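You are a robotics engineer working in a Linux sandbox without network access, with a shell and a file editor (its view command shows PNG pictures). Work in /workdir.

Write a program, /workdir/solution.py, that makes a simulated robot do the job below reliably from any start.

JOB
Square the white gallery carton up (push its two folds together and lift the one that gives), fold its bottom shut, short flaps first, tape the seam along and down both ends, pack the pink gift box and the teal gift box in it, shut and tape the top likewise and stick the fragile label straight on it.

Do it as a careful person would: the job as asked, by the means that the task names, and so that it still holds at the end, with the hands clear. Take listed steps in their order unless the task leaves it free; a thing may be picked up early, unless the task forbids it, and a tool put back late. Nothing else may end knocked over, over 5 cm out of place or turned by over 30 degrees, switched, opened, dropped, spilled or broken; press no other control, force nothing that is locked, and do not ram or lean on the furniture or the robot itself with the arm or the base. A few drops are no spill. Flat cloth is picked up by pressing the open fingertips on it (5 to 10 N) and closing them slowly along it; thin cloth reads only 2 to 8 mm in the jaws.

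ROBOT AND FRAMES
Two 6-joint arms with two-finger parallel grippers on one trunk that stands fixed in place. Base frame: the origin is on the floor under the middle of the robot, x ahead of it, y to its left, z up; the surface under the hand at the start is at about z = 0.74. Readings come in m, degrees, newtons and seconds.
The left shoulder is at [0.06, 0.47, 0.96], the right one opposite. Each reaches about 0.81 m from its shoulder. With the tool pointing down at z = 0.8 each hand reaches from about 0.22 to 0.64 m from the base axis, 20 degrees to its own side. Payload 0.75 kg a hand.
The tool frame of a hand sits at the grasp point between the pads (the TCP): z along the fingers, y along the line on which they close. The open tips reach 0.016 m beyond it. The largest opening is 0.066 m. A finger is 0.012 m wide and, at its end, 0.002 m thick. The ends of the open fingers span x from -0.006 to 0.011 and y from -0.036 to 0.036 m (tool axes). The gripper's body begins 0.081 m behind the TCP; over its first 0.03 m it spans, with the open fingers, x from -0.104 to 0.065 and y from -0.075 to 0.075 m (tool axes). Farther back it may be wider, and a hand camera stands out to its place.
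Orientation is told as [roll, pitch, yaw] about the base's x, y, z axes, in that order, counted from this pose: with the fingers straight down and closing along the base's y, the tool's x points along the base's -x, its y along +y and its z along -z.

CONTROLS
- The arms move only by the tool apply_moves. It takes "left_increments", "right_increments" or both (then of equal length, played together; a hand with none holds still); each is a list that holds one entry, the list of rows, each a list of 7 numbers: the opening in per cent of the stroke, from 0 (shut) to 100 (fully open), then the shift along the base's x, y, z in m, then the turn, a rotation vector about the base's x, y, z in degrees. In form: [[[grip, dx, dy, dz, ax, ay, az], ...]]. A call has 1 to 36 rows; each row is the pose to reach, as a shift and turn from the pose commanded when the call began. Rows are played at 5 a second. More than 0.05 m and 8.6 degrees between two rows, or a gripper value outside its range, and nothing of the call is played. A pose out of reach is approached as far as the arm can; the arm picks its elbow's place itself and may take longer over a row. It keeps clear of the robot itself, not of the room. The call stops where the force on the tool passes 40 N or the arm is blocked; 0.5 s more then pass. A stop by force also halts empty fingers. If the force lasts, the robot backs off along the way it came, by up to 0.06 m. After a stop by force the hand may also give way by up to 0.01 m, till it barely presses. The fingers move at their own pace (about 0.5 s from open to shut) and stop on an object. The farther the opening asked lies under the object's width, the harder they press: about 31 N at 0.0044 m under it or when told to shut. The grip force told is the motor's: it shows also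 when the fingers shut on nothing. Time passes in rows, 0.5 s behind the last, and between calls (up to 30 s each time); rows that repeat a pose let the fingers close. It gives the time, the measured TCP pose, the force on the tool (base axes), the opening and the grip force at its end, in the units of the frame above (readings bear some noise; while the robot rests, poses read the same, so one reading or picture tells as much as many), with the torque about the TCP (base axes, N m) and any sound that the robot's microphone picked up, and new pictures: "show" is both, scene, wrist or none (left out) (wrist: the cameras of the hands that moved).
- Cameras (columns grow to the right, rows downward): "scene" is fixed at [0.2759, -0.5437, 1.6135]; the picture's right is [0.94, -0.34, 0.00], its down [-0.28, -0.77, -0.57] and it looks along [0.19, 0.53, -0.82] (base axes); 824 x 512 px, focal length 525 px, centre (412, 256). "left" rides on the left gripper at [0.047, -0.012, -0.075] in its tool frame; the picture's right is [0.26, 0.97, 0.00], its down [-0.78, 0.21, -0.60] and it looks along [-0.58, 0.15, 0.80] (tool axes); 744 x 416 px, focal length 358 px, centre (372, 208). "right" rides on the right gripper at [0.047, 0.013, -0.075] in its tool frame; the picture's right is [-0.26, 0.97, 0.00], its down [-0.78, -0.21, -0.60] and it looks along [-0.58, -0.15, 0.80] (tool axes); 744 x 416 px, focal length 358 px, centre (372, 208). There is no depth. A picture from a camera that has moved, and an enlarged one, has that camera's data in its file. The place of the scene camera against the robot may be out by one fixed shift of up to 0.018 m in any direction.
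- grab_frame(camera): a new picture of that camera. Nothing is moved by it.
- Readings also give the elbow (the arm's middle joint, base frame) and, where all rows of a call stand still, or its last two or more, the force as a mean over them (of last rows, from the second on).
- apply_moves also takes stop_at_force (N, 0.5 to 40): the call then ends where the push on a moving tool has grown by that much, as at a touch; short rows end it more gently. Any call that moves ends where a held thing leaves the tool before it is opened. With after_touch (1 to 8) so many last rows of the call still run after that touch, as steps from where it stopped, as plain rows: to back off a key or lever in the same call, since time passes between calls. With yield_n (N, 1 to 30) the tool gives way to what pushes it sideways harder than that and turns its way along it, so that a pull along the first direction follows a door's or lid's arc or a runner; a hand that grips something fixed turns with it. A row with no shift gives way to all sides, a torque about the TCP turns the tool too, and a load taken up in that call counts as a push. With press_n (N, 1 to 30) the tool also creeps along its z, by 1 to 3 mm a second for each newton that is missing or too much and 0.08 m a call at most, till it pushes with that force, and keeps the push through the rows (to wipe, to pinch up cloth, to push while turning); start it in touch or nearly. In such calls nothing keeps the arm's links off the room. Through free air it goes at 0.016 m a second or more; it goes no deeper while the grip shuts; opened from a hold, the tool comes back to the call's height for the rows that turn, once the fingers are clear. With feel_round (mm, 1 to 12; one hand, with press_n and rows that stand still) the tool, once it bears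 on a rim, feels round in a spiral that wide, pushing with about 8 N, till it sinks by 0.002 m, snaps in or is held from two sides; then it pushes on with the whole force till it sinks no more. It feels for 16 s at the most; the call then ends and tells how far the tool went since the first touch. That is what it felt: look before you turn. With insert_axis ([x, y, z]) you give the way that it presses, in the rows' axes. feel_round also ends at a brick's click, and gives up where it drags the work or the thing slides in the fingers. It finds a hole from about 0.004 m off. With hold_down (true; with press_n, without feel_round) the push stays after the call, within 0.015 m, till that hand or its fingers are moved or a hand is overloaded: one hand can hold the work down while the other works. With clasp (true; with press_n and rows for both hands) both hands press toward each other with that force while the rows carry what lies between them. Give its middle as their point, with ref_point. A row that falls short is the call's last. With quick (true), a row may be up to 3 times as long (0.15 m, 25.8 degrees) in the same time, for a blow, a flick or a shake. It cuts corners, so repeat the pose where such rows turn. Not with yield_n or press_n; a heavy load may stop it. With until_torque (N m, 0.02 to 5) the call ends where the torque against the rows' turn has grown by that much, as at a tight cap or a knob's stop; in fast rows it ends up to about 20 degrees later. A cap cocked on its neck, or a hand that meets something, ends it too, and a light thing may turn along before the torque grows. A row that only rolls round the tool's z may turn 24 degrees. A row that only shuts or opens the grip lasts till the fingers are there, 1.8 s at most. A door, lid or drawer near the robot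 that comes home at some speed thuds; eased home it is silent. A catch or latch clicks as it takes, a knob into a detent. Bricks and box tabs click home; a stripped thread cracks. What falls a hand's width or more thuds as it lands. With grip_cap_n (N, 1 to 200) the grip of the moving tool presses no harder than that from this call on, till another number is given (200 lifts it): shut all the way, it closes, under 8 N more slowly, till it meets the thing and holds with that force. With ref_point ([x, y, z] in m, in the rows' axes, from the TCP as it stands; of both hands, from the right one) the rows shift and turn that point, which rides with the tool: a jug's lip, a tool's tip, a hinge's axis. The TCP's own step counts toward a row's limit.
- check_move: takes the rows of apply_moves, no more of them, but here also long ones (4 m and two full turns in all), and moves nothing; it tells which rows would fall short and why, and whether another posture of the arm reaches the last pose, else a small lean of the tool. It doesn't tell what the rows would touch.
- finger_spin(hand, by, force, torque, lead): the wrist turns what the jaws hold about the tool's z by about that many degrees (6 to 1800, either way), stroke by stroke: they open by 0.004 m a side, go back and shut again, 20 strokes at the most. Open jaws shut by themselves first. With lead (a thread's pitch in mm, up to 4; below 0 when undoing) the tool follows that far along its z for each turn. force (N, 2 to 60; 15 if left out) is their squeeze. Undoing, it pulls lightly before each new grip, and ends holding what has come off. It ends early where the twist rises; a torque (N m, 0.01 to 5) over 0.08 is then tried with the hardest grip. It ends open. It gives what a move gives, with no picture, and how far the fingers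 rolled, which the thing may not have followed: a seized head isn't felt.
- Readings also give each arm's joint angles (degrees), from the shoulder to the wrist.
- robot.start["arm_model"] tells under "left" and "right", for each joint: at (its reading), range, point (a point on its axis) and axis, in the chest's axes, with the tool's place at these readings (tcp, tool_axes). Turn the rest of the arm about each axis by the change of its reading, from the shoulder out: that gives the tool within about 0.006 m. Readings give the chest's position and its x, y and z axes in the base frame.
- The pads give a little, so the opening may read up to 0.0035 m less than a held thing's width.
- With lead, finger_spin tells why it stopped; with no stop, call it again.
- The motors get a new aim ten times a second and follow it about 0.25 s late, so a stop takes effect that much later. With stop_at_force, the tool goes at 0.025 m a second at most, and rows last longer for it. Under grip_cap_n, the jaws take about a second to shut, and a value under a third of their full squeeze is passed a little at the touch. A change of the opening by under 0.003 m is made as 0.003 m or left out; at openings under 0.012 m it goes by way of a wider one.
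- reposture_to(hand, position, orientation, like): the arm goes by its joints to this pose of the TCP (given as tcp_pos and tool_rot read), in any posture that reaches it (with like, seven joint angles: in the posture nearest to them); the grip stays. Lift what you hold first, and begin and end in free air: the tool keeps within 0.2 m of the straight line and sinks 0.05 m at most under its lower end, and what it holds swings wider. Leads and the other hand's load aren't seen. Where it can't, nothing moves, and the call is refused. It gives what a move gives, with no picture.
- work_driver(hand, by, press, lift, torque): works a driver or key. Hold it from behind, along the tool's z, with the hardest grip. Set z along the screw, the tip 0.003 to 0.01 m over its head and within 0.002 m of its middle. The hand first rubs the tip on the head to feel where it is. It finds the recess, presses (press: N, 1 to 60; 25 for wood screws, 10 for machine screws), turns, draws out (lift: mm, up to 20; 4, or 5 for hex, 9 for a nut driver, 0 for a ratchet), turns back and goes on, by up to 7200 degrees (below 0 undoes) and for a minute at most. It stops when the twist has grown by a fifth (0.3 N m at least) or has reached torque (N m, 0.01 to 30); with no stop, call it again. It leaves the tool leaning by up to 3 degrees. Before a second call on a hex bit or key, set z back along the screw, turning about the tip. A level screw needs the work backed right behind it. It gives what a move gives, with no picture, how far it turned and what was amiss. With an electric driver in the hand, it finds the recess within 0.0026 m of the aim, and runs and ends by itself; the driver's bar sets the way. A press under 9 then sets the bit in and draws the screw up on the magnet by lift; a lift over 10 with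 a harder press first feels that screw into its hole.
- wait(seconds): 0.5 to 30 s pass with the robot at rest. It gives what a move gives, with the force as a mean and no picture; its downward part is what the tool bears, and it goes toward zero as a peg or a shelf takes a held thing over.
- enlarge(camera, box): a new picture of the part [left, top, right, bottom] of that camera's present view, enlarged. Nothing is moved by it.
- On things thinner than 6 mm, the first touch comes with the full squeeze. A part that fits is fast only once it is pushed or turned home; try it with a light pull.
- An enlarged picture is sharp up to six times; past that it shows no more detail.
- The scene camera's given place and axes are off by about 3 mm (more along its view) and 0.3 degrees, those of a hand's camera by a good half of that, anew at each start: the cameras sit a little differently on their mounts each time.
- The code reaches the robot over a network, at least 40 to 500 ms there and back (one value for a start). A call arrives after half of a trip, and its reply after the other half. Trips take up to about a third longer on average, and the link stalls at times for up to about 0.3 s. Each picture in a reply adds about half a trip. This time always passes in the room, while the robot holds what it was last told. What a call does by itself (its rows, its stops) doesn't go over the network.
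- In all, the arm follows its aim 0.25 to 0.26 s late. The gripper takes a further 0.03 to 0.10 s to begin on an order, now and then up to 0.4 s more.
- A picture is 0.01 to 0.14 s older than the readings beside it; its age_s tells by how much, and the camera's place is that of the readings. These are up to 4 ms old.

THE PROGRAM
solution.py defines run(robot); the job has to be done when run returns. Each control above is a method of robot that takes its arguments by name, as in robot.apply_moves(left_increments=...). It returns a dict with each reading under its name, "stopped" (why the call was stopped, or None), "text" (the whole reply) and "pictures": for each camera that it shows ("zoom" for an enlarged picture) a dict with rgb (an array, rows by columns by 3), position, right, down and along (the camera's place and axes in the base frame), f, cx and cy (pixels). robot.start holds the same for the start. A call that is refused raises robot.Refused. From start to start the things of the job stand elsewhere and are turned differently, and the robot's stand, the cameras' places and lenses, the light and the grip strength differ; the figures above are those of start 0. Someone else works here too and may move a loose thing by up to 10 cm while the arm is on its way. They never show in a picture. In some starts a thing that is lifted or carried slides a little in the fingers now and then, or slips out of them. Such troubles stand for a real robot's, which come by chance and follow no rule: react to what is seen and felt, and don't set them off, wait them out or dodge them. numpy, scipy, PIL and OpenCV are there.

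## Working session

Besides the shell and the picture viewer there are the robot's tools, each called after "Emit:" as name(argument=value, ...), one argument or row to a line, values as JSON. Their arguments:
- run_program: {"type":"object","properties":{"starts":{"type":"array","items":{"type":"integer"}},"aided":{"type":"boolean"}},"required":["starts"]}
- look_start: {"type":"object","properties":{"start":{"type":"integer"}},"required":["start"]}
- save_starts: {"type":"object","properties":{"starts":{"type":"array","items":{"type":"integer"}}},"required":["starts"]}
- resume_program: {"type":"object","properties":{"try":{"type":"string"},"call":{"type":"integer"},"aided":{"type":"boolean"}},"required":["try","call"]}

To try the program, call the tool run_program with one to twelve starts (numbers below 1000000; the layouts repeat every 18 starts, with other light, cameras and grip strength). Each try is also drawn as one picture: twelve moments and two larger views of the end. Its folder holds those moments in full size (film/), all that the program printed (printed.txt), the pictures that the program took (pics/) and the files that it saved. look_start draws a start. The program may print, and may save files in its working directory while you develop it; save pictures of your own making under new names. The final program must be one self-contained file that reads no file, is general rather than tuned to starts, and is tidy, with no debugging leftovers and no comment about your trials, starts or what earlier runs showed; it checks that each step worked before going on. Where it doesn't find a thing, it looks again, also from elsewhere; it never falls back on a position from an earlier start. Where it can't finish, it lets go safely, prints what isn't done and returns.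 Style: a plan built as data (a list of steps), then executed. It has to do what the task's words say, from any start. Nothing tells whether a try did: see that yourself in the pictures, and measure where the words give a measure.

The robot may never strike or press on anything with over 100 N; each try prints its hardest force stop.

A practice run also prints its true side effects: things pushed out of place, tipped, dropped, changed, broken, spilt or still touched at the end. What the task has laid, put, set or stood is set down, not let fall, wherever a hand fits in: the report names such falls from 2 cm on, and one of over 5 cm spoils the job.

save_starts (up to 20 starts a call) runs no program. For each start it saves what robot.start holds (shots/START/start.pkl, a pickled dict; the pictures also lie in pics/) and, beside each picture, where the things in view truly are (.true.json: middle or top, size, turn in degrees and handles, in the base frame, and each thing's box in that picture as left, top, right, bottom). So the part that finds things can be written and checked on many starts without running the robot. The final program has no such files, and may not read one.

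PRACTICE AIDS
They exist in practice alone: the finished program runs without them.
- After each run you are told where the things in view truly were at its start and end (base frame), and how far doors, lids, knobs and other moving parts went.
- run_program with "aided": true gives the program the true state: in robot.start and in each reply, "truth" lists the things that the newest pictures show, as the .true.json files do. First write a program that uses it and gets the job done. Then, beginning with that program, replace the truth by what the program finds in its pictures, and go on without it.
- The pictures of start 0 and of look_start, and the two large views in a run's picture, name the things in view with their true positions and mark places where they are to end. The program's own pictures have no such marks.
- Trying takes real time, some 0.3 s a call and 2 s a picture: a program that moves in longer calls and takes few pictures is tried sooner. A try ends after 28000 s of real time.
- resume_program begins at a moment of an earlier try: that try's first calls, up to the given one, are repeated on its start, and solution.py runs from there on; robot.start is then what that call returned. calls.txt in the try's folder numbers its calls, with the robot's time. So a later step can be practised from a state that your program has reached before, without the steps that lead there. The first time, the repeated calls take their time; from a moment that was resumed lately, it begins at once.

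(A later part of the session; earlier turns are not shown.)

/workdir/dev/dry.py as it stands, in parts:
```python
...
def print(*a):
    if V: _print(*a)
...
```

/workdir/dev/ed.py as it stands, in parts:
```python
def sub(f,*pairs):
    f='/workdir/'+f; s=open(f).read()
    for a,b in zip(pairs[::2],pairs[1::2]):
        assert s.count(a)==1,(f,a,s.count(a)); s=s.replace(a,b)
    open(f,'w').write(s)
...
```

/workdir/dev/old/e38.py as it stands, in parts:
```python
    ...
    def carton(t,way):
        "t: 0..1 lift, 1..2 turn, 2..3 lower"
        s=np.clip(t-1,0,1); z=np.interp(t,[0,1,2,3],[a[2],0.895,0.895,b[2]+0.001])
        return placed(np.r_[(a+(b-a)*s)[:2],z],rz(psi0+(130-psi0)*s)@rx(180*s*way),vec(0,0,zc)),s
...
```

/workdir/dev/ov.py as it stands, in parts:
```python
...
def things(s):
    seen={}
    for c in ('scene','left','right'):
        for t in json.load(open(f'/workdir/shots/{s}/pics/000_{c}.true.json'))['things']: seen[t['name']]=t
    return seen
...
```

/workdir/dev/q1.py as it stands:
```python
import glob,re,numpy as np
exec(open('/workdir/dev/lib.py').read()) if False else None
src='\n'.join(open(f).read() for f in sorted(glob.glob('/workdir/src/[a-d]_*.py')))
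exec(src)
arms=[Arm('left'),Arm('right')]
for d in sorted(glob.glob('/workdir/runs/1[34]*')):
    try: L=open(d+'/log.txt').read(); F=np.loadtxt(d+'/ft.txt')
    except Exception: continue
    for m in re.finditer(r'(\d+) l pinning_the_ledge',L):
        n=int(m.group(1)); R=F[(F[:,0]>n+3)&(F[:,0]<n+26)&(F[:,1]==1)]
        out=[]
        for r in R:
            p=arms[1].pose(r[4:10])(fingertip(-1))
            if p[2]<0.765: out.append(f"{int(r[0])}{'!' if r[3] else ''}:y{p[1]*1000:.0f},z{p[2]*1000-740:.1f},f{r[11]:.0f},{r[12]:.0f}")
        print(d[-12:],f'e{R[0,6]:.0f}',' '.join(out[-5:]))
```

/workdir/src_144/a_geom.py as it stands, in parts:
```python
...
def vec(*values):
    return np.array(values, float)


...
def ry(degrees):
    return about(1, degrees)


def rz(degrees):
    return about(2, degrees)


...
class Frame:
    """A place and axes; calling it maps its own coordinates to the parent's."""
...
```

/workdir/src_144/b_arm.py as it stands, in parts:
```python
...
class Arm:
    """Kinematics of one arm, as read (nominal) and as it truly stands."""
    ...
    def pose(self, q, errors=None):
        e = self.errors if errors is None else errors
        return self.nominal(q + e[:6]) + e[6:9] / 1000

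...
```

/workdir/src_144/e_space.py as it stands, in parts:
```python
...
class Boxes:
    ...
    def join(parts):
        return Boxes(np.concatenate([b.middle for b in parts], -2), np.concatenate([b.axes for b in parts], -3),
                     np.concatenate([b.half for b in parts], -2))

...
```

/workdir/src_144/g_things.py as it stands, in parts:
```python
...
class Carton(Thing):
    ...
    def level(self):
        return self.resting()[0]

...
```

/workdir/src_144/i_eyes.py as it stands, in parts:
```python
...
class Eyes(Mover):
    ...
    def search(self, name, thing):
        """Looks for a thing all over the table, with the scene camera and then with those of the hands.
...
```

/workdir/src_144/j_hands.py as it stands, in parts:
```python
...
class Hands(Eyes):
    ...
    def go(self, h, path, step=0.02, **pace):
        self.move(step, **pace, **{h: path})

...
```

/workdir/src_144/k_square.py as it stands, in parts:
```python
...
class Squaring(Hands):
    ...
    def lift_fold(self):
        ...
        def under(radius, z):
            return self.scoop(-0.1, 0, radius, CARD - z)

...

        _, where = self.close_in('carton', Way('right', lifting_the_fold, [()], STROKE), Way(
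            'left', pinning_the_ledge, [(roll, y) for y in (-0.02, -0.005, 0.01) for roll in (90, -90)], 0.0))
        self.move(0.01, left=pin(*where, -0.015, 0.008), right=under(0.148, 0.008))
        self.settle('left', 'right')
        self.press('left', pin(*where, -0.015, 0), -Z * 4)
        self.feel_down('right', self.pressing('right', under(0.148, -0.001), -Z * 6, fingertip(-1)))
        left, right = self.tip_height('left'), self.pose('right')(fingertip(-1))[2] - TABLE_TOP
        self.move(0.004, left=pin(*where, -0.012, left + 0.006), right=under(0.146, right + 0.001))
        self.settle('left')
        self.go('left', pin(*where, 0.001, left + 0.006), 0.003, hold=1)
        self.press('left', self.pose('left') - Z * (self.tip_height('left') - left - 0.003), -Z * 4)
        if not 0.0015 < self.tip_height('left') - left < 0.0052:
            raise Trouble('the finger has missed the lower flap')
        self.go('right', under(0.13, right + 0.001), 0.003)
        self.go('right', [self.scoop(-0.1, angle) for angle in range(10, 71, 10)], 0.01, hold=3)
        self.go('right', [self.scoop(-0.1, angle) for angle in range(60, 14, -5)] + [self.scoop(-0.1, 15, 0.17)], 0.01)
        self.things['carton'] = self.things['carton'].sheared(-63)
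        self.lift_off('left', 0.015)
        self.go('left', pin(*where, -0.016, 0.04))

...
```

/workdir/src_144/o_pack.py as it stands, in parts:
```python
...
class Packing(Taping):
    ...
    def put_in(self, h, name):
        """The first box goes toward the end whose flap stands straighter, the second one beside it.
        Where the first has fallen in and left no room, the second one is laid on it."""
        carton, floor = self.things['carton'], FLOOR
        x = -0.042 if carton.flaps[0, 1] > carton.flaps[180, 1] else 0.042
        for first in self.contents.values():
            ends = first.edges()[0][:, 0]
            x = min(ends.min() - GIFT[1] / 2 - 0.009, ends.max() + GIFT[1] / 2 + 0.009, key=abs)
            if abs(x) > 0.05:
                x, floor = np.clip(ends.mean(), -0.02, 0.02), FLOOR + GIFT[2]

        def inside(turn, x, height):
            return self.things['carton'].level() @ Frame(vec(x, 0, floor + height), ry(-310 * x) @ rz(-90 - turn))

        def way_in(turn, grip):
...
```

```bash
cd /workdir && cat > dev/q2.py <<'E'
import glob,re,numpy as np
src='\n'.join(open(f).read() for f in sorted(glob.glob('/workdir/src/[a-d]_*.py')))
exec(src)
arms=[Arm('left'),Arm('right')]
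for d in sorted(glob.glob('/workdir/runs/144*')):
    try: L=open(d+'/log.txt').read(); F=np.loadtxt(d+'/ft.txt')
    except Exception: continue
    for m in re.finditer(r'held (\d+) (\[.*?\] \[.*?\]).*\n.*?sk-?\d+ (\[.*?\])',L):
        n=int(m.group(1)); R=F[(F[:,0]>n)&(F[:,0]<n+12)&(F[:,1]==1)]
        k=np.where(R[:,2]==0)[0][0]-1
        r=R[k]; p=arms[1].pose(r[4:10])
        after=re.search(r'see \d+ (pink|teal) g \S+ \S+ \S+ (T\[.*?\] yaw\S+ tilt\d+)',L[m.end():])
        print(d[-8:],n,m.group(2),m.group(3),(p.p*1000).round(),r[10:16],after.group(1),after.group(2))
E
python3 dev/q2.py; grep -n "def \|^[A-Z_, ]* = " src/g_things.py | head -90
```

```text
start128 428 [2 1 2] [ 1.4  0.5 -0.9] [16,0,0,1] [ 485. -283.  804.] [ 2.8   0.3   4.2  -0.18  0.21 -0.16] pink T[ 460 -307  764] yaw-155.0 tilt0
start128 478 [ 2  1 -2] [ 1.8 -0.5  1.4] [16,0,0,1] [ 465. -237.  798.] [3.1  1.1  3.3  0.   0.27 0.14] teal T[ 431 -247  764] yaw25.0 tilt6
start129 451 [-3  0 -1] [-0.4  1.6 -0.6] [13,0,0,1] [ 484. -284.  801.] [ 0.7   0.6   3.6  -0.21  0.18 -0.16] pink T[ 458 -300  768] yaw25.0 tilt3
start129 500 [ 1  1 -1] [-0.3  1.3 -0.7] [13,0,0,1] [ 464. -240.  803.] [ 1.4   1.3   3.2  -0.02  0.31  0.12] teal T[ 429 -244  768] yaw26.0 tilt14
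start130 454 [-3  2  0] [-0.7  0.4 -2. ] [15,0,0,1] [ 487. -286.  802.] [ 1.9   1.3   3.3  -0.13  0.14 -0.13] pink T[ 462 -304  768] yaw-156.0 tilt3
start130 509 [-1  2 -3] [ 0.   0.9 -0.8] [15,0,0,1] [ 464. -243.  798.] [-4.2  -2.5   2.5   0.07 -0.26 -0.08] teal T[ 432 -252  766] yaw25.0 tilt10
start131 420 [4 0 2] [ 0.  -1.2  0.2] [15,0,0,1] [ 483. -279.  802.] [ 2.7   1.9   2.7  -0.18  0.17 -0.14] pink T[ 460 -312  764] yaw-153.0 tilt0
start131 467 [4 0 0] [ 0.5 -1.1  0.4] [15,0,0,1] [ 461. -236.  799.] [ 1.6   1.2   2.8  -0.11  0.24  0.07] teal T[ 434 -253  764] yaw26.0 tilt6
start132 413 [-1  0 -1] [-1.8  0.5 -0.9] [12,0,0,1] [ 480. -291.  801.] [ 1.9   1.3   3.1  -0.25  0.14 -0.16] pink T[ 456 -319  764] yaw-155.0 tilt0
start132 467 [1 0 0] [ 0.  -2.8 -0.5] [12,0,0,1] [ 457. -248.  799.] [ 1.6   1.3   3.4  -0.14  0.3   0.09] teal T[ 430 -262  763] yaw25.0 tilt5
start133 399 [ 3 -2  1] [ 0.5  0.3 -1.2] [13,0,0,1] [ 481. -287.  801.] [ 3.3   0.9   3.1  -0.16  0.13 -0.17] pink T[ 458 -311  765] yaw-155.0 tilt0
start133 447 [ 2 -2  1] [ 1.5  0.5 -1.1] [13,0,0,1] [ 469. -240.  820.] [-2.1  -4.5  23.1   1.13  1.33  0.74] teal T[ 436 -242  763] yaw-158.0 tilt5
start134 408 [ 1 -2 -1] [-0.   0.1  0.2] [13,0,0,1] [ 484. -286.  799.] [ 2.3   0.2   4.1  -0.21  0.17 -0.16] pink T[ 456 -307  765] yaw-155.0 tilt0
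start134 451 [-5 -1 -2] [ 0.1 -0.3  0.4] [13,0,0,1] [ 469. -236.  801.] [ 1.1   0.3   5.2  -0.1   0.4   0.14] teal T[ 439 -242  764] yaw25.0 tilt7
start135 510 [4 0 3] [ 0.1 -0.7 -0.4] [15,0,0,1] [ 484. -278.  806.] [ 2.1   2.1   4.5  -0.22  0.15 -0.17] pink T[ 460 -308  765] yaw-154.0 tilt1
start135 573 [0 0 2] [-0.1  0.1  0.2] [15,0,0,1] [ 461. -235.  800.] [ 3.5   2.    3.   -0.14  0.25  0.08] teal T[ 431 -252  764] yaw26.0 tilt6
start136 422 [-2  0 -1] [ 0.9  4.1 -0.1] [13,0,0,1] [ 480. -293.  799.] [ 1.9   0.8   4.1  -0.21  0.2  -0.17] pink T[ 452 -313  764] yaw26.0 tilt0
start136 480 [-4 -1  0] [ 0.2 -0.8 -0.7] [13,0,0,1] [ 456. -246.  797.] [ 0.7   0.1   3.3  -0.03  0.04  0.06] teal T[ 425 -255  764] yaw-155.0 tilt6
start137 467 [ 6 -1 -3] [-0.3 -0.3  0.4] [13,0,0,1] [ 484. -283.  798.] [ 2.2   1.5   3.4  -0.15  0.12 -0.2 ] pink T[ 453 -306  765] yaw27.0 tilt0
start137 529 [ 0  2 -1] [ 0.1 -0.5 -1.9] [13,0,0,1] [ 466. -236.  818.] [-4.8  -8.1  23.    1.39  1.36  0.81] teal T[ 436 -238  763] yaw22.0 tilt5
3:LENGTH, WIDTH = 0.2, 0.14    # the carton, between its creases
4:FLAP, CARD, INSET = 0.07, 0.0035, 0.003
5:SHORT, LONG, SIDES = (0, 180), (90, 270), (0, 90, 180, 270)
6:CREASE = {0: 0.047, 90: 0.051, 180: 0.047, 270: 0.051}    # from the middle of each wall
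7:GIFTS = 'pink gift box', 'teal gift box'
8:GIFT = vec(0.125, 0.056, 0.034)
9:GIFT_SHAPE, GIFT_LID, GIFT_BASE = (Boxes.spanning((-GIFT[0] / 2, GIFT[0] / 2, -GIFT[1] / 2, GIFT[1] / 2, *span))
12:LABEL_END = 0.057
13:LABEL_SHAPE = Boxes.spanning((-LABEL_END, LABEL_END, -0.038, 0.038, -0.0005, 0))
14:LABEL_WHITE = Boxes.spanning((-LABEL_END, 0.0365, -0.038, 0.038, -0.0005, 0))
15:LABEL_BAND = Boxes.spanning((0.0365, LABEL_END, -0.038, 0.038, -0.0005, 0))
16:FEEDER_TOP = 0.075
17:FEEDER_LIP = -0.028    # the label stands out beyond this
18:FEEDER_BODY = Boxes.spanning((-0.022, 0.085, -0.058, 0.058, -FEEDER_TOP, -0.002))
19:UNDER_LABEL = Boxes.spanning((-LABEL_END, 0, -0.038, 0.038, -FEEDER_TOP, 0))
20:BOARD_SHAPE = Boxes.spanning(*[(0.03 * k, 0.3, -1, 1, 0.09 * k, 0.09 * k + 0.09) for k in range(3)])
21:CLUTTER_SHAPE = Boxes.spanning((0.2, 1, -1, 1, 0, 0.11))    # where things may stand that are not yet found
23:GUN_ROLL, ROLL_RADIUS, HUB_RADIUS, TAPE_HALF = vec(0.036, 0.0105, 0), 0.054, 0.037, 0.024
24:GUN_ROLLER, ROLLER_RADIUS = vec(0.143, -0.051, 0), 0.012
25:GUN_HANDLE = Boxes.spanning((-0.15, -0.023, -0.0275, -0.007, -0.016, 0.013))
26:GUN_SHAPE = Boxes.join([GUN_HANDLE, Boxes.spanning(
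37:    def __init__(self, frame, shape, colour=None, coloured=None, plain=None):
41:    def boxes(self):
44:    def body(self):
47:    def coloured_toward(self, eye, points):
52:    def edges(self):
55:    def at(self, frame):
60:    def moved(self, x, y, turn):
63:    def varied(self, parameters):
66:    def forms(self):
70:    def on_table(self):
73:    def own_shape(self):
81:    def __init__(self, frame, colour):
84:    def forms(self):
90:    def middle(self):
93:    def is_upright(self):
100:    def __init__(self, frame, seat=Frame(Z * 0)):
105:    def with_label_at(self, frame):
108:    def pinch_depth(self):
113:def disc(middle, radius, half):
119:def ring(middle, radius, step):
125:def strip(a, b, width, z0, z1):
140:    def __init__(self, frame):
143:    def forms(self):
147:    def edges(self):
163:    def __init__(self, frame, skew, flaps, front):
168:    def spread(self):
176:    def is_shut(self, end):
179:    def bent(self, flaps, skew=None):
182:    def varied(self, p):
188:    def resting(self):
193:    def level(self):
196:    def forms(self):
207:    def base(self):
211:    def sheared(self, skew):
216:    def from_other_end(self):
221:    def facing(self, way):
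229:    def wall(self, side):
237:    def flap(self, side, end=1, angle=None):
242:    def boxes(self):
251:    def body(self):
257:    def coloured_toward(self, eye, points):
270:    def edges(self):
274:def flat_carton():
```

View /workdir/runs/144_start133/film.png

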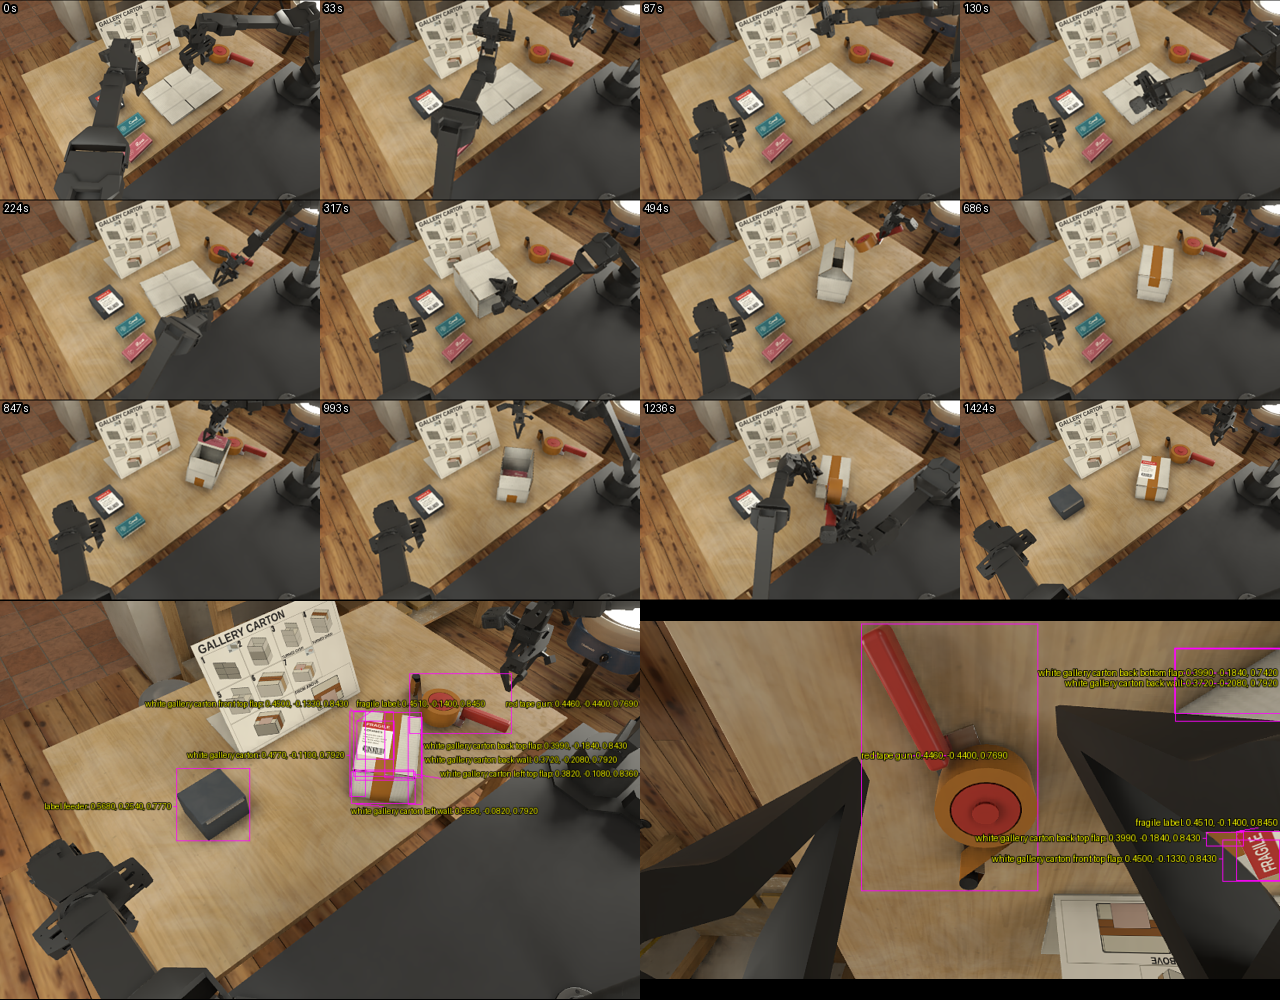

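```bash
cd /workdir && cat > /tmp/e.py <<'E'
exec(open('dev/ed.py').read())
sub('src/k_square.py',"self.go('right', under(0.13, right + 0.001), 0.003)","self.go('right', [under(0.137, right + 0.0017), under(0.13, right + 0.003)], 0.003)")
sub('src/o_pack.py',"x = -0.042 if carton.flaps[0, 1] > carton.flaps[180, 1] else 0.042","x = -0.046 if carton.flaps[0, 1] > carton.flaps[180, 1] else 0.046",
"""            return self.things['carton'].level() @ Frame(vec(x, 0, floor + height), ry(-310 * x) @ rz(-90 - turn))
""","""            lean = np.interp(x, (-0.046, -0.02, 0.02, 0.046), (14, 9.5, -9.5, -14))    # keeps the hand off the flaps
            return self.things['carton'].level() @ Frame(vec(x, 0, floor + height), ry(lean) @ rz(-90 - turn))
""")
E
python3 /tmp/e.py; cat dev/ed.py; grep -n "inside(" src/o_pack.py; dev/mk dev/plan.py PATIENCE=8 UNTIL=3; head -8 runs/144_start130/calls.txt; dev/sum 144 | grep '####  *144' | cut -c1-90
```

```text
def sub(f,*pairs):
    f='/workdir/'+f; s=open(f).read()
    for a,b in zip(pairs[::2],pairs[1::2]):
        assert s.count(a)==1,(f,a,s.count(a)); s=s.replace(a,b)
    open(f,'w').write(s)
def between(f,a,b,new):
    f='/workdir/'+f; s=open(f).read(); i=s.index(a); j=s.index(b,i+1) if b else len(s); open(f,'w').write(s[:i]+new+s[j:])
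182:        def inside(turn, x, height):
188:            return [inside(turn, *place) @ grip for place in places]
207:        self.release(h, 0.062, inside(turn, x, 0))
built
1 0.8 s reposture_to
2 5.0 s apply_moves
3 5.1 s grab_frame
4 8.6 s enlarge
5 9.9 s reposture_to
6 12.8 s apply_moves
7 13.9 s wait
8 14.0 s grab_frame
#### 144_start128 0@1,58 1@58,65 2@65,89,127,146 3@147,163 4@163,180,199 5@203,225 6@226,3
#### 144_start129 0@1,59 1@59,67 2@67,89,126,144 3@144,160 4@161,175,197 5@201,229,245,268
#### 144_start130 0@1,60 1@60,67 2@67,93,124,156,174 3@175,193 4@194,209,232 5@236,260 6@2
#### 144_start131 0@1,55 1@55,62 2@62,88,120,141 3@142,159 4@160,177,197 5@201,224 6@225,3
#### 144_start132 0@1,58 1@58,68 2@68,86,120,140 3@141,158 4@159,176,195 5@199,221 6@222,3
#### 144_start133 0@1,57 1@57,68 2@68,86,117,137 3@137,152 4@152,168,189 5@192,214 6@214,3
#### 144_start134 0@1,55 1@55,67 2@67,89,119,139 3@139,155 4@155,170,188 5@191,215 6@215,3
#### 144_start135 0@1,60 1@60,71 2@71,95,117,136,172,191 3@192,208 4@209,226,247 5@251,272
#### 144_start136 0@1,57 1@57,68 2@68,88,121,142 3@143,162 4@163,180,204 5@208,230 6@231,3
#### 144_start137 0@1,63 1@63,78 2@78,102,133,163,183 3@184,200 4@201,216,238 5@242,268 6@
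```

Emit:
resume_program(
  try="144_start130",
  call=93,
  aided=true,
)

```text
start 130: the program ran to its end; ended at 299 s after 57 calls; force stops 0; side effects: none; picture: runs/145_start130/film.png
truly, at the start (base frame, m): white gallery carton middle [0.419, -0.072, 0.742], turned -90.0 degrees; pink gift box middle [0.304, 0.213, 0.757], turned -76.0 degrees; white gallery carton inside top [0.375, -0.072, 0.813], turned -90.0 degrees; teal gift box middle [0.417, 0.17, 0.757], turned -101.0 degrees; fragile label middle [0.531, 0.221, 0.815], turned -100.0 degrees; white gallery carton left bottom flap middle [0.337, -0.042, 0.748], turned to 0.0 degrees (shut 90.0, open 0.0); white gallery carton front bottom flap middle [0.333, -0.072, 0.742], turned to 0.0 degrees (shut 90.0, open 0.0); white gallery carton back bottom flap middle [0.333, -0.212, 0.751], turned to 0.0 degrees (shut 90.0, open 0.0); white gallery carton left wall middle [0.419, -0.042, 0.748], turned to 2.0 degrees (shut 90.0, open 0.0); label feeder middle [0.556, 0.216, 0.777], turned -100.0 degrees; white gallery carton right bottom flap middle [0.336, -0.242, 0.744], turned to -0.0 degrees (shut 90.0, open 0.0); white gallery carton back wall middle [0.419, -0.212, 0.751], turned to 178.0 degrees (shut 90.0, open 0.0); white gallery carton right wall middle [0.419, -0.242, 0.744], turned to 2.0 degrees (shut 90.0, open 0.0); white gallery carton left top flap middle [0.502, -0.042, 0.748], turned to 0.0 degrees (shut 90.0, open 0.0); white gallery carton front top flap middle [0.506, -0.072, 0.742], turned to 0.0 degrees (shut 90.0, open 0.0); white gallery carton back top flap middle [0.505, -0.212, 0.751], turned to 0.0 degrees (shut 90.0, open 0.0)
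truly, at the end (base frame, m): white gallery carton middle [0.507, -0.023, 0.742], turned -112.0 degrees; pink gift box middle [0.304, 0.213, 0.757], turned -76.0 degrees; teal gift box middle [0.417, 0.179, 0.757], turned -99.0 degrees; fragile label middle [0.531, 0.221, 0.815], turned -100.0 degrees; red tape gun middle [0.459, -0.471, 0.769], turned -8.0 degrees; label feeder middle [0.556, 0.216, 0.777], turned -100.0 degrees; white gallery carton left bottom flap middle [0.469, 0.102, 0.814], turned to 1.2 degrees (shut 90.0, open 0.0); white gallery carton back bottom flap middle [0.427, 0.01, 0.886], turned to -1.3 degrees (shut 90.0, open 0.0); white gallery carton left wall middle [0.546, 0.072, 0.814], turned to 89.9 degrees (shut 90.0, open 0.0)
truly, parts that move: white gallery carton left bottom flap turns from 90 (shut) to 0 (open) degrees: 0 at the start, 0 to 8.4 on the way, 1.2 at the end; white gallery carton front bottom flap turns from 90 (shut) to 0 (open) degrees: 0 at the start, 0 to 0.5 on the way, -0 at the end; white gallery carton back bottom flap turns from 90 (shut) to 0 (open) degrees: 0 at the start, -4.4 to 0 on the way, -1.3 at the end; white gallery carton left wall turns from 90 (shut) to 0 (open) degrees: 2 at the start, 2 to 135 on the way, 89.9 at the end; white gallery carton right bottom flap turns from 90 (shut) to 0 (open) degrees: -0 at the start, -0.1 to 1 on the way, 1 at the end; white gallery carton back wall turns from 90 (shut) to 0 (open) degrees: 178 at the start, 45 to 178 on the way, 90.1 at the end; white gallery carton right wall turns from 90 (shut) to 0 (open) degrees: 2 at the start, 2 to 135 on the way, 89.9 at the end; white gallery carton left top flap turns from 90 (shut) to 0 (open) degrees: 0 at the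 start, 0 to 0 on the way, 0 at the end
```

Emit:
resume_program(
  try="144_start137",
  call=102,
  aided=true,
)

```text
start 137: the program ran to its end; ended at 365 s after 58 calls; force stops 0; side effects: none; picture: runs/146_start137/film.png
truly, at the start (base frame, m): white gallery carton middle [0.42, -0.07, 0.742], turned -90.0 degrees; pink gift box middle [0.307, 0.181, 0.757], turned -75.0 degrees; white gallery carton inside top [0.375, -0.07, 0.813], turned -90.0 degrees; teal gift box middle [0.414, 0.178, 0.757], turned -98.0 degrees; fragile label middle [0.548, 0.209, 0.815], turned -85.0 degrees; white gallery carton left bottom flap middle [0.338, -0.04, 0.748], turned to 0.0 degrees (shut 90.0, open 0.0); white gallery carton front bottom flap middle [0.334, -0.07, 0.742], turned to 0.0 degrees (shut 90.0, open 0.0); white gallery carton left wall middle [0.42, -0.04, 0.748], turned to 2.0 degrees (shut 90.0, open 0.0); white gallery carton back bottom flap middle [0.334, -0.21, 0.751], turned to 0.0 degrees (shut 90.0, open 0.0); white gallery carton back wall middle [0.42, -0.21, 0.751], turned to 178.0 degrees (shut 90.0, open 0.0); white gallery carton left top flap middle [0.502, -0.04, 0.748], turned to 0.0 degrees (shut 90.0, open 0.0); white gallery carton front top flap middle [0.506, -0.07, 0.742], turned to 0.0 degrees (shut 90.0, open 0.0); white gallery carton right bottom flap middle [0.338, -0.24, 0.744], turned to -0.0 degrees (shut 90.0, open 0.0); white gallery carton right wall middle [0.42, -0.24, 0.744], turned to 2.0 degrees (shut 90.0, open 0.0); label feeder middle [0.573, 0.211, 0.777], turned -85.0 degrees; white gallery carton back top flap middle [0.506, -0.21, 0.751], turned to 0.0 degrees (shut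 90.0, open 0.0)
truly, at the end (base frame, m): white gallery carton middle [0.466, -0.059, 0.742], turned -100.0 degrees; pink gift box middle [0.307, 0.181, 0.757], turned -75.0 degrees; teal gift box middle [0.414, 0.178, 0.757], turned -98.0 degrees; fragile label middle [0.548, 0.209, 0.815], turned -85.0 degrees; white gallery carton right bottom flap middle [0.366, -0.145, 0.813], turned to 1.4 degrees (shut 90.0, open 0.0); white gallery carton back bottom flap middle [0.38, -0.046, 0.886], turned to -0.5 degrees (shut 90.0, open 0.0); label feeder middle [0.573, 0.211, 0.777], turned -85.0 degrees; white gallery carton right wall middle [0.447, -0.16, 0.814], turned to 88.9 degrees (shut 90.0, open 0.0); white gallery carton left bottom flap middle [0.402, 0.055, 0.814], turned to 0.0 degrees (shut 90.0, open 0.0); white gallery carton back wall middle [0.465, -0.061, 0.885], turned to 91.1 degrees (shut 90.0, open 0.0); white gallery carton left wall middle [0.483, 0.04, 0.814], turned to 88.9 degrees (shut 90.0, open 0.0)
truly, parts that move: white gallery carton left bottom flap turns from 90 (shut) to 0 (open) degrees: 0 at the start, 0 to 0 on the way, 0 at the end; white gallery carton front bottom flap turns from 90 (shut) to 0 (open) degrees: 0 at the start, 0 to 0 on the way, -0 at the end; white gallery carton left wall turns from 90 (shut) to 0 (open) degrees: 2 at the start, 2 to 135 on the way, 88.9 at the end; white gallery carton back bottom flap turns from 90 (shut) to 0 (open) degrees: 0 at the start, -0.5 to 0 on the way, -0.5 at the end; white gallery carton back wall turns from 90 (shut) to 0 (open) degrees: 178 at the start, 45 to 178 on the way, 91.1 at the end; white gallery carton left top flap turns from 90 (shut) to 0 (open) degrees: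 0 at the start, 0 to 0 on the way, 0 at the end; white gallery carton front top flap turns from 90 (shut) to 0 (open) degrees: 0 at the start, 0 to 0.2 on the way, 0.2 at the end; white gallery carton right bottom flap turns from 90 (shut) to 0 (open) degrees: -0 at the start, -0 to 5.5 on the way, 1.4 at the end
```

Emit:
resume_program(
  try="144_start135",
  call=136,
  aided=true,
)

```text
start 135: the program ran to its end; ended at 395 s after 60 calls; force stops 0; side effects: none; picture: runs/147_start135/film.png
truly, at the start (base frame, m): white gallery carton middle [0.47, -0.12, 0.742], turned -90.0 degrees; pink gift box middle [0.38, 0.121, 0.757], turned -83.0 degrees; white gallery carton inside top [0.425, -0.12, 0.813], turned -90.0 degrees; teal gift box middle [0.477, 0.134, 0.757], turned -87.0 degrees; fragile label middle [0.584, 0.148, 0.815], turned -88.0 degrees; white gallery carton left bottom flap middle [0.388, -0.09, 0.748], turned to 0.0 degrees (shut 90.0, open 0.0); label feeder middle [0.61, 0.15, 0.777], turned -88.0 degrees; white gallery carton front bottom flap middle [0.384, -0.12, 0.742], turned to 0.0 degrees (shut 90.0, open 0.0); white gallery carton back bottom flap middle [0.384, -0.26, 0.751], turned to 0.0 degrees (shut 90.0, open 0.0); white gallery carton left wall middle [0.47, -0.09, 0.748], turned to 2.0 degrees (shut 90.0, open 0.0); white gallery carton right bottom flap middle [0.388, -0.29, 0.744], turned to -0.0 degrees (shut 90.0, open 0.0); white gallery carton back wall middle [0.47, -0.26, 0.751], turned to 178.0 degrees (shut 90.0, open 0.0); white gallery carton right wall middle [0.47, -0.29, 0.744], turned to 2.0 degrees (shut 90.0, open 0.0); white gallery carton left top flap middle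 [0.552, -0.09, 0.748], turned to 0.0 degrees (shut 90.0, open 0.0); white gallery carton front top flap middle [0.556, -0.12, 0.742], turned to 0.0 degrees (shut 90.0, open 0.0); white gallery carton back top flap middle [0.556, -0.26, 0.751], turned to 0.0 degrees (shut 90.0, open 0.0)
truly, at the end (base frame, m): white gallery carton middle [0.487, -0.111, 0.742], turned -103.0 degrees; pink gift box middle [0.38, 0.121, 0.757], turned -83.0 degrees; teal gift box middle [0.477, 0.134, 0.757], turned -87.0 degrees; fragile label middle [0.584, 0.148, 0.815], turned -88.0 degrees; white gallery carton right bottom flap middle [0.384, -0.192, 0.813], turned to 1.3 degrees (shut 90.0, open 0.0); white gallery carton back bottom flap middle [0.403, -0.093, 0.886], turned to -0.5 degrees (shut 90.0, open 0.0); white gallery carton right wall middle [0.464, -0.211, 0.814], turned to 89.0 degrees (shut 90.0, open 0.0); white gallery carton back wall middle [0.487, -0.113, 0.885], turned to 91.0 degrees (shut 90.0, open 0.0); label feeder middle [0.61, 0.15, 0.777], turned -88.0 degrees
truly, parts that move: white gallery carton left bottom flap turns from 90 (shut) to 0 (open) degrees: 0 at the start, 0 to 0 on the way, 0 at the end; white gallery carton front bottom flap turns from 90 (shut) to 0 (open) degrees: 0 at the start, -0.1 to 0 on the way, -0 at the end; white gallery carton back bottom flap turns from 90 (shut) to 0 (open) degrees: 0 at the start, -0.5 to 0.5 on the way, -0.5 at the end; white gallery carton left wall turns from 90 (shut) to 0 (open) degrees: 2 at the start, 2 to 135 on the way, 89 at the end; white gallery carton right bottom flap turns from 90 (shut) to 0 (open) degrees: -0 at the start, -0.1 to 5.5 on the way, 1.3 at the end; white gallery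 carton back wall turns from 90 (shut) to 0 (open) degrees: 178 at the start, 45 to 178 on the way, 91 at the end; white gallery carton right wall turns from 90 (shut) to 0 (open) degrees: 2 at the start, 2 to 135 on the way, 89 at the end; white gallery carton left top flap turns from 90 (shut) to 0 (open) degrees: 0 at the start, 0 to 0 on the way, 0 at the end
```

Emit:
resume_program(
  try="144_start133",
  call=86,
  aided=true,
)

```text
start 133: the program ran to its end; ended at 302 s after 49 calls; force stops 0; side effects: none; picture: runs/148_start133/film.png
truly, at the start (base frame, m): white gallery carton middle [0.42, -0.02, 0.742], turned -90.0 degrees; pink gift box middle [0.302, 0.265, 0.757], turned -81.0 degrees; white gallery carton inside top [0.375, -0.02, 0.813], turned -90.0 degrees; teal gift box middle [0.408, 0.231, 0.757], turned -88.0 degrees; fragile label middle [0.542, 0.253, 0.815], turned -86.0 degrees; white gallery carton front bottom flap middle [0.334, -0.02, 0.742], turned to 0.0 degrees (shut 90.0, open 0.0); white gallery carton left bottom flap middle [0.338, 0.01, 0.748], turned to 0.0 degrees (shut 90.0, open 0.0); white gallery carton back bottom flap middle [0.334, -0.16, 0.751], turned to 0.0 degrees (shut 90.0, open 0.0); white gallery carton left wall middle [0.42, 0.01, 0.748], turned to 2.0 degrees (shut 90.0, open 0.0); white gallery carton back wall middle [0.42, -0.16, 0.751], turned to 178.0 degrees (shut 90.0, open 0.0); white gallery carton left top flap middle [0.502, 0.01, 0.748], turned to 0.0 degrees (shut 90.0, open 0.0); white gallery carton front top flap middle [0.506, -0.02, 0.742], turned to 0.0 degrees (shut 90.0, open 0.0); white gallery carton back top flap middle [0.506, -0.16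, 0.751], turned to 0.0 degrees (shut 90.0, open 0.0); label feeder middle [0.568, 0.254, 0.777], turned -86.0 degrees; red tape gun middle [0.45, -0.435, 0.769], turned 20.0 degrees
truly, at the end (base frame, m): white gallery carton middle [0.473, -0.009, 0.742], turned -97.0 degrees; pink gift box middle [0.302, 0.265, 0.757], turned -81.0 degrees; teal gift box middle [0.408, 0.231, 0.757], turned -88.0 degrees; fragile label middle [0.542, 0.253, 0.815], turned -86.0 degrees; red tape gun middle [0.45, -0.435, 0.769], turned 20.0 degrees; label feeder middle [0.568, 0.254, 0.777], turned -86.0 degrees; white gallery carton right bottom flap middle [0.379, -0.101, 0.813], turned to 1.4 degrees (shut 90.0, open 0.0); white gallery carton left bottom flap middle [0.402, 0.101, 0.814], turned to -0.0 degrees (shut 90.0, open 0.0); white gallery carton right wall middle [0.461, -0.111, 0.814], turned to 88.9 degrees (shut 90.0, open 0.0); white gallery carton left wall middle [0.484, 0.091, 0.814], turned to 88.9 degrees (shut 90.0, open 0.0); white gallery carton right top flap middle [0.542, -0.121, 0.813], turned to -0.0 degrees (shut 90.0, open 0.0); white gallery carton back bottom flap middle [0.387, -0.001, 0.886], turned to -0.5 degrees (shut 90.0, open 0.0)
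truly, parts that move: white gallery carton front bottom flap turns from 90 (shut) to 0 (open) degrees: 0 at the start, 0 to 0.5 on the way, -0 at the end; white gallery carton left bottom flap turns from 90 (shut) to 0 (open) degrees: 0 at the start, 0 to 0 on the way, -0 at the end; white gallery carton back bottom flap turns from 90 (shut) to 0 (open) degrees: 0 at the start, -0.5 to 0 on the way, -0.5 at the end; white gallery carton left wall turns from 90 (shut) to 0 (open) degrees: 2 at the start, 2 to 135 on the way, 88.9 at the end; white gallery carton back wall turns from 90 (shut) to 0 (open) degrees: 178 at the start, 45 to 178 on the way, 91.1 at the end; white gallery carton left top flap turns from 90 (shut) to 0 (open) degrees: 0 at the start, 0 to 0 on the way, 0 at the end; white gallery carton front top flap turns from 90 (shut) to 0 (open) degrees: 0 at the start, 0 to 0.1 on the way, 0.1 at the end; white gallery carton back top flap turns from 90 (shut) to 0 (open) degrees: 0 at the start, 0 to 0 on the way, 0 at the end
```

```bash
cd /workdir && cut -c1-200 runs/145_start130/log.txt; sed -i 's#runs/1\[34\]\*#runs/14[5-9]*#' dev/q1.py; python3 dev/q1.py; tail -32 runs/145_start130/ft.txt
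```

```text
resumed (np.float64(0.0007), -144, '/workdir/runs/144_start130/st/93.pkl')
== 2 square the carton up @93 t196.2
  see 95 carton 1v b1.00 s0.07 no truth [ 439 -143  746] psi76 up0.00 sk-88 [0,0,0,0] [0,1,0,0]
   96 r lifting_the_fold []
   97 l pinning_the_ledge [90, -0.005]
  see 101 carton 3v b0.91 s0.04 T[ 441 -142  746] psi76 up0.00 sk-88 [0,0,0,0] [0,0,0,0] | d[-2 -1  0] r[0 0 0] sk0 [0,0,0,0] [0,0,0,0]
== 2 square the carton up @128 t252.4
  see 130 carton 1v b1.00 s0.08 T[464 -93 764] psi66 up0.00 sk-74 [0,0,1,0] [0,1,0,0] | d[-2 -2  0] r[0 0 0] sk-0 [0,-1,-1,0] [0,0,0,0]
   131 l holding_the_flap [0, 48, 0, -0.02]
   132 r pushing_the_wall []
  see 136 carton 3v b0.96 s0.05 T[464 -93 763] psi66 up0.00 sk-74 [0,0,1,0] [0,1,0,0] | d[-1 -1  0] r[0 0 0] sk-0 [-1,0,-1,0] [0,0,0,0]
== 2 square the carton up @148 t297.7
  see 150 carton 1v b1.00 s0.06 T[507 -23 814] psi68 up0.00 sk-0 [1,0,1,-1] [0,1,0,0] | d[-2 -2  0] r[0 0 0] sk-0 [-2,1,-1,1] [0,0,0,0]
finished 299.1
end call 150 real 103 cpu 5
145_start130 e150 114:y-297,z1.5,f0,7 115:y-297,z1.5,f-3,12 116:y-297,z1.3,f-6,18 117:y-293,z5.4,f-1,-9 122:y-283,z6.4,f-10,-5
146_start137 e149 122:y-295,z0.2,f-2,7 123:y-295,z-0.1,f-5,10 124:y-296,z-0.5,f-12,19 125:y-290,z2.5,f-1,-9 130:y-280,z3.0,f-6,-6
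147_start135 e149 158:y-332,z-0.8,f0,7 159:y-332,z-1.0,f-2,14 160:y-332,z-1.2,f-4,19 161:y-329,z1.6,f-2,-7 165:y-315,z2.0,f-5,-7
148_start133 e141 104:y-259,z-1.1,f-3,11 105:y-259,z-1.2,f-5,16 106:y-259,z-1.3,f-8,21 107:y-255,z1.5,f-2,-7 111:y-242,z1.4,f-7,1
117 0 0 0 74.93 50.58 80.54 -58.48 41.18 14.9 -0.3 -3.0 -6.2 -0.07 0.1 0.01
117 1 0 0 13.07 21.75 147.98 110.13 41.02 -76.12 -2.7 -1.4 -8.9 0.15 -0.02 -0.03
118 0 0 0 74.9 50.63 80.05 -58.25 41.28 14.59 -2.6 7.4 3.8 0.06 0.04 0.11
119 0 0 0 74.74 50.82 79.59 -57.71 41.28 13.63 -4.1 12.7 4.7 -0.18 0.08 -0.2
120 0 0 0 73.57 51.96 77.16 -57.01 41.17 11.71 -3.7 12.3 5.4 0.17 -0.13 0.15
121 0 0 0 73.47 52.37 76.95 -56.87 40.75 12.48 -5.2 13.6 10.6 0.23 -0.23 0.17
122 1 0 0 15.85 21.48 146.87 112.55 39.35 -74.4 -5.2 -9.7 -5.3 -0.03 0.04 0.17
123 1 0 0 31.26 3.27 134.28 79.31 29.64 -19.15 -7.3 -4.8 1.3 -0.11 -0.15 -0.22
124 1 0 0 8.12 10.4 150.25 94.83 40.81 -62.07 6.8 1.8 -7.8 -0.23 0.01 -0.17
125 0 0 0 73.34 51.04 77.36 -55.0 41.49 10.36 4.0 -12.8 -7.4 -0.23 0.07 -0.24
126 0 0 0 75.53 46.61 81.13 -54.79 43.52 10.45 4.0 -12.9 -6.7 -0.23 0.11 -0.2
127 0 0 0 10.51 -14.81 125.25 -0.21 69.66 0.08 9.0 -2.9 0.2 -0.02 -0.35 -0.01
128 1 0 0 10.22 -15.09 125.37 0.0 70.32 0.22 0.8 0.6 -6.0 0.12 -0.22 -0.01
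129 1 0 0 -9.67 -15.02 124.79 -0.53 70.43 0.61 1.5 0.1 -3.7 -0.01 0.02 0.01
131 0 0 0 68.54 36.95 100.38 -82.6 30.18 116.79 -3.7 8.6 4.0 0.13 -0.15 0.25
132 1 0 0 18.74 20.74 135.75 110.5 32.61 -57.89 -0.7 -1.8 4.8 0.18 0.02 0.13
133 0 0 0 68.3 36.62 101.15 -81.22 29.95 115.22 3.4 -8.9 -7.9 -0.11 0.1 -0.23
133 1 0 0 19.13 20.92 136.35 111.4 32.27 -58.54 1.2 -0.5 2.9 0.04 0.01 -0.04
137 0 0 0 68.69 36.62 100.0 -79.88 30.49 113.95 -3.1 10.4 3.9 -0.14 0.16 -0.28
137 1 0 0 19.21 21.19 136.49 110.93 32.3 -58.23 -6.5 -1.9 5.3 -0.18 0.01 -0.15
138 0 0 0 68.81 36.78 99.6 -79.34 30.71 113.46 -2.6 10.3 3.2 -0.15 0.17 -0.26
138 1 0 0 18.98 20.86 135.87 109.86 32.44 -57.23 -1.4 0.5 -7.6 -0.23 0.01 -0.18
139 0 0 0 66.66 44.43 94.25 -84.3 28.95 117.54 -5.4 9.0 5.6 0.13 -0.28 0.15
140 0 0 0 66.42 45.38 95.11 -86.81 28.62 119.98 -2.6 4.6 14.5 0.05 -0.3 0.02
141 1 0 0 31.93 15.49 114.25 68.35 24.93 1.4 -10.0 -7.1 2.7 0.0 0.11 0.05
142 1 0 0 40.28 36.94 84.07 52.13 22.87 24.99 -12.1 -18.7 15.9 -0.58 0.55 0.36
144 1 0 0 28.04 8.59 121.79 70.0 28.0 -3.83 8.3 5.6 -3.5 -0.06 -0.1 -0.25
145 0 0 0 66.2 43.95 95.56 -83.04 28.78 116.15 4.7 -9.2 -8.0 -0.15 0.25 -0.28
146 0 0 0 68.69 36.63 99.9 -78.58 30.57 112.6 4.1 -10.1 -6.6 -0.12 0.21 -0.21
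147 0 0 0 10.53 -15.12 125.3 0.53 69.93 -0.35 9.5 -2.3 -0.2 0.04 -0.29 -0.01
148 1 0 0 10.07 -15.39 125.83 -0.1 70.26 0.21 10.2 2.2 0.1 0.12 -0.2 0.01
149 1 0 0 -9.87 -15.37 125.86 -0.64 70.51 0.25 4.7 -0.1 -2.4 -0.02 0.09 -0.03
```

View /workdir/runs/145_start130/film.png

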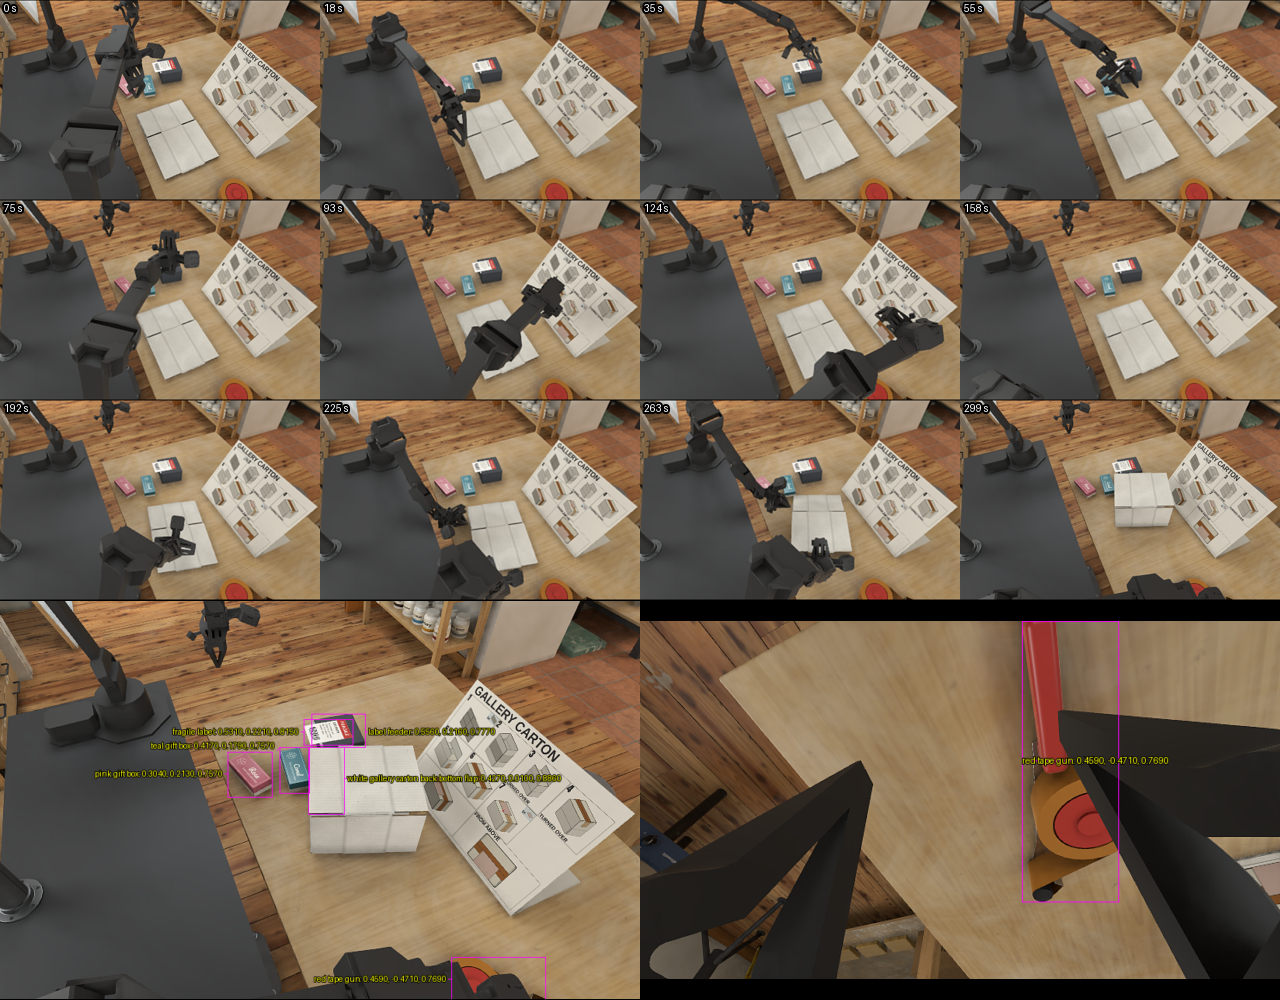

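```bash
cd /workdir && cat > /tmp/e.py <<'E'
exec(open('dev/ed.py').read())
sub('src/k_square.py',"self.go('right', [under(0.137, right + 0.0017), under(0.13, right + 0.003)], 0.003)","self.go('right', under(0.13, right + 0.0018), 0.003)",
"right=under(0.146, right + 0.001))","right=under(0.148, right + 0.0025))")
E
python3 /tmp/e.py; dev/mk dev/plan.py PATIENCE=8 UNTIL=3
```

```text
built
```

Emit:
resume_program(
  try="144_start130",
  call=93,
  aided=true,
)

```text
start 130: the program ran to its end; ended at 298 s after 59 calls; force stops 0; side effects: none; picture: runs/149_start130/film.png
truly, at the start (base frame, m): white gallery carton middle [0.419, -0.072, 0.742], turned -90.0 degrees; pink gift box middle [0.304, 0.213, 0.757], turned -76.0 degrees; white gallery carton inside top [0.375, -0.072, 0.813], turned -90.0 degrees; teal gift box middle [0.417, 0.17, 0.757], turned -101.0 degrees; fragile label middle [0.531, 0.221, 0.815], turned -100.0 degrees; white gallery carton left bottom flap middle [0.337, -0.042, 0.748], turned to 0.0 degrees (shut 90.0, open 0.0); white gallery carton front bottom flap middle [0.333, -0.072, 0.742], turned to 0.0 degrees (shut 90.0, open 0.0); white gallery carton back bottom flap middle [0.333, -0.212, 0.751], turned to 0.0 degrees (shut 90.0, open 0.0); white gallery carton left wall middle [0.419, -0.042, 0.748], turned to 2.0 degrees (shut 90.0, open 0.0); label feeder middle [0.556, 0.216, 0.777], turned -100.0 degrees; white gallery carton right bottom flap middle [0.336, -0.242, 0.744], turned to -0.0 degrees (shut 90.0, open 0.0); white gallery carton back wall middle [0.419, -0.212, 0.751], turned to 178.0 degrees (shut 90.0, open 0.0); white gallery carton right wall middle [0.419, -0.242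, 0.744], turned to 2.0 degrees (shut 90.0, open 0.0); white gallery carton left top flap middle [0.502, -0.042, 0.748], turned to 0.0 degrees (shut 90.0, open 0.0); white gallery carton front top flap middle [0.506, -0.072, 0.742], turned to 0.0 degrees (shut 90.0, open 0.0); white gallery carton back top flap middle [0.505, -0.212, 0.751], turned to 0.0 degrees (shut 90.0, open 0.0)
truly, at the end (base frame, m): white gallery carton middle [0.47, -0.055, 0.742], turned -101.0 degrees; pink gift box middle [0.304, 0.213, 0.757], turned -76.0 degrees; teal gift box middle [0.417, 0.17, 0.757], turned -101.0 degrees; fragile label middle [0.531, 0.221, 0.815], turned -100.0 degrees; red tape gun middle [0.459, -0.471, 0.769], turned -8.0 degrees; label feeder middle [0.556, 0.216, 0.777], turned -100.0 degrees; white gallery carton left bottom flap middle [0.408, 0.06, 0.814], turned to 0.0 degrees (shut 90.0, open 0.0); white gallery carton right bottom flap middle [0.37, -0.14, 0.813], turned to 1.4 degrees (shut 90.0, open 0.0); white gallery carton right wall middle [0.451, -0.156, 0.814], turned to 88.8 degrees (shut 90.0, open 0.0); white gallery carton right top flap middle [0.531, -0.172, 0.813], turned to -0.0 degrees (shut 90.0, open 0.0); white gallery carton left wall middle [0.489, 0.044, 0.814], turned to 88.8 degrees (shut 90.0, open 0.0)
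truly, parts that move: white gallery carton left bottom flap turns from 90 (shut) to 0 (open) degrees: 0 at the start, 0 to 0 on the way, 0 at the end; white gallery carton front bottom flap turns from 90 (shut) to 0 (open) degrees: 0 at the start, -0.6 to 0 on the way, -0 at the end; white gallery carton back bottom flap turns from 90 (shut) to 0 (open) degrees: 0 at the start, -0.5 to 0 on the way, -0.5 at the end; white gallery carton left wall turns from 90 (shut) to 0 (open) degrees: 2 at the start, 2 to 135 on the way, 88.8 at the end; white gallery carton right bottom flap turns from 90 (shut) to 0 (open) degrees: -0 at the start, -0 to 5.4 on the way, 1.4 at the end; white gallery carton back wall turns from 90 (shut) to 0 (open) degrees: 178 at the start, 45 to 178 on the way, 91.2 at the end; white gallery carton right wall turns from 90 (shut) to 0 (open) degrees: 2 at the start, 2 to 135 on the way, 88.8 at the end; white gallery carton left top flap turns from 90 (shut) to 0 (open) degrees: 0 at the start, 0 to 0 on the way, 0 at the end
solution.py:2812: RuntimeWarning: Mean of empty slice.
  A,B=np.array(A),np.array(B); R=Rotation.align_vectors(B-B.mean(0),A-A.mean(0))[0].as_matrix()
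  ret = ret.dtype.type(ret / rcount)
```

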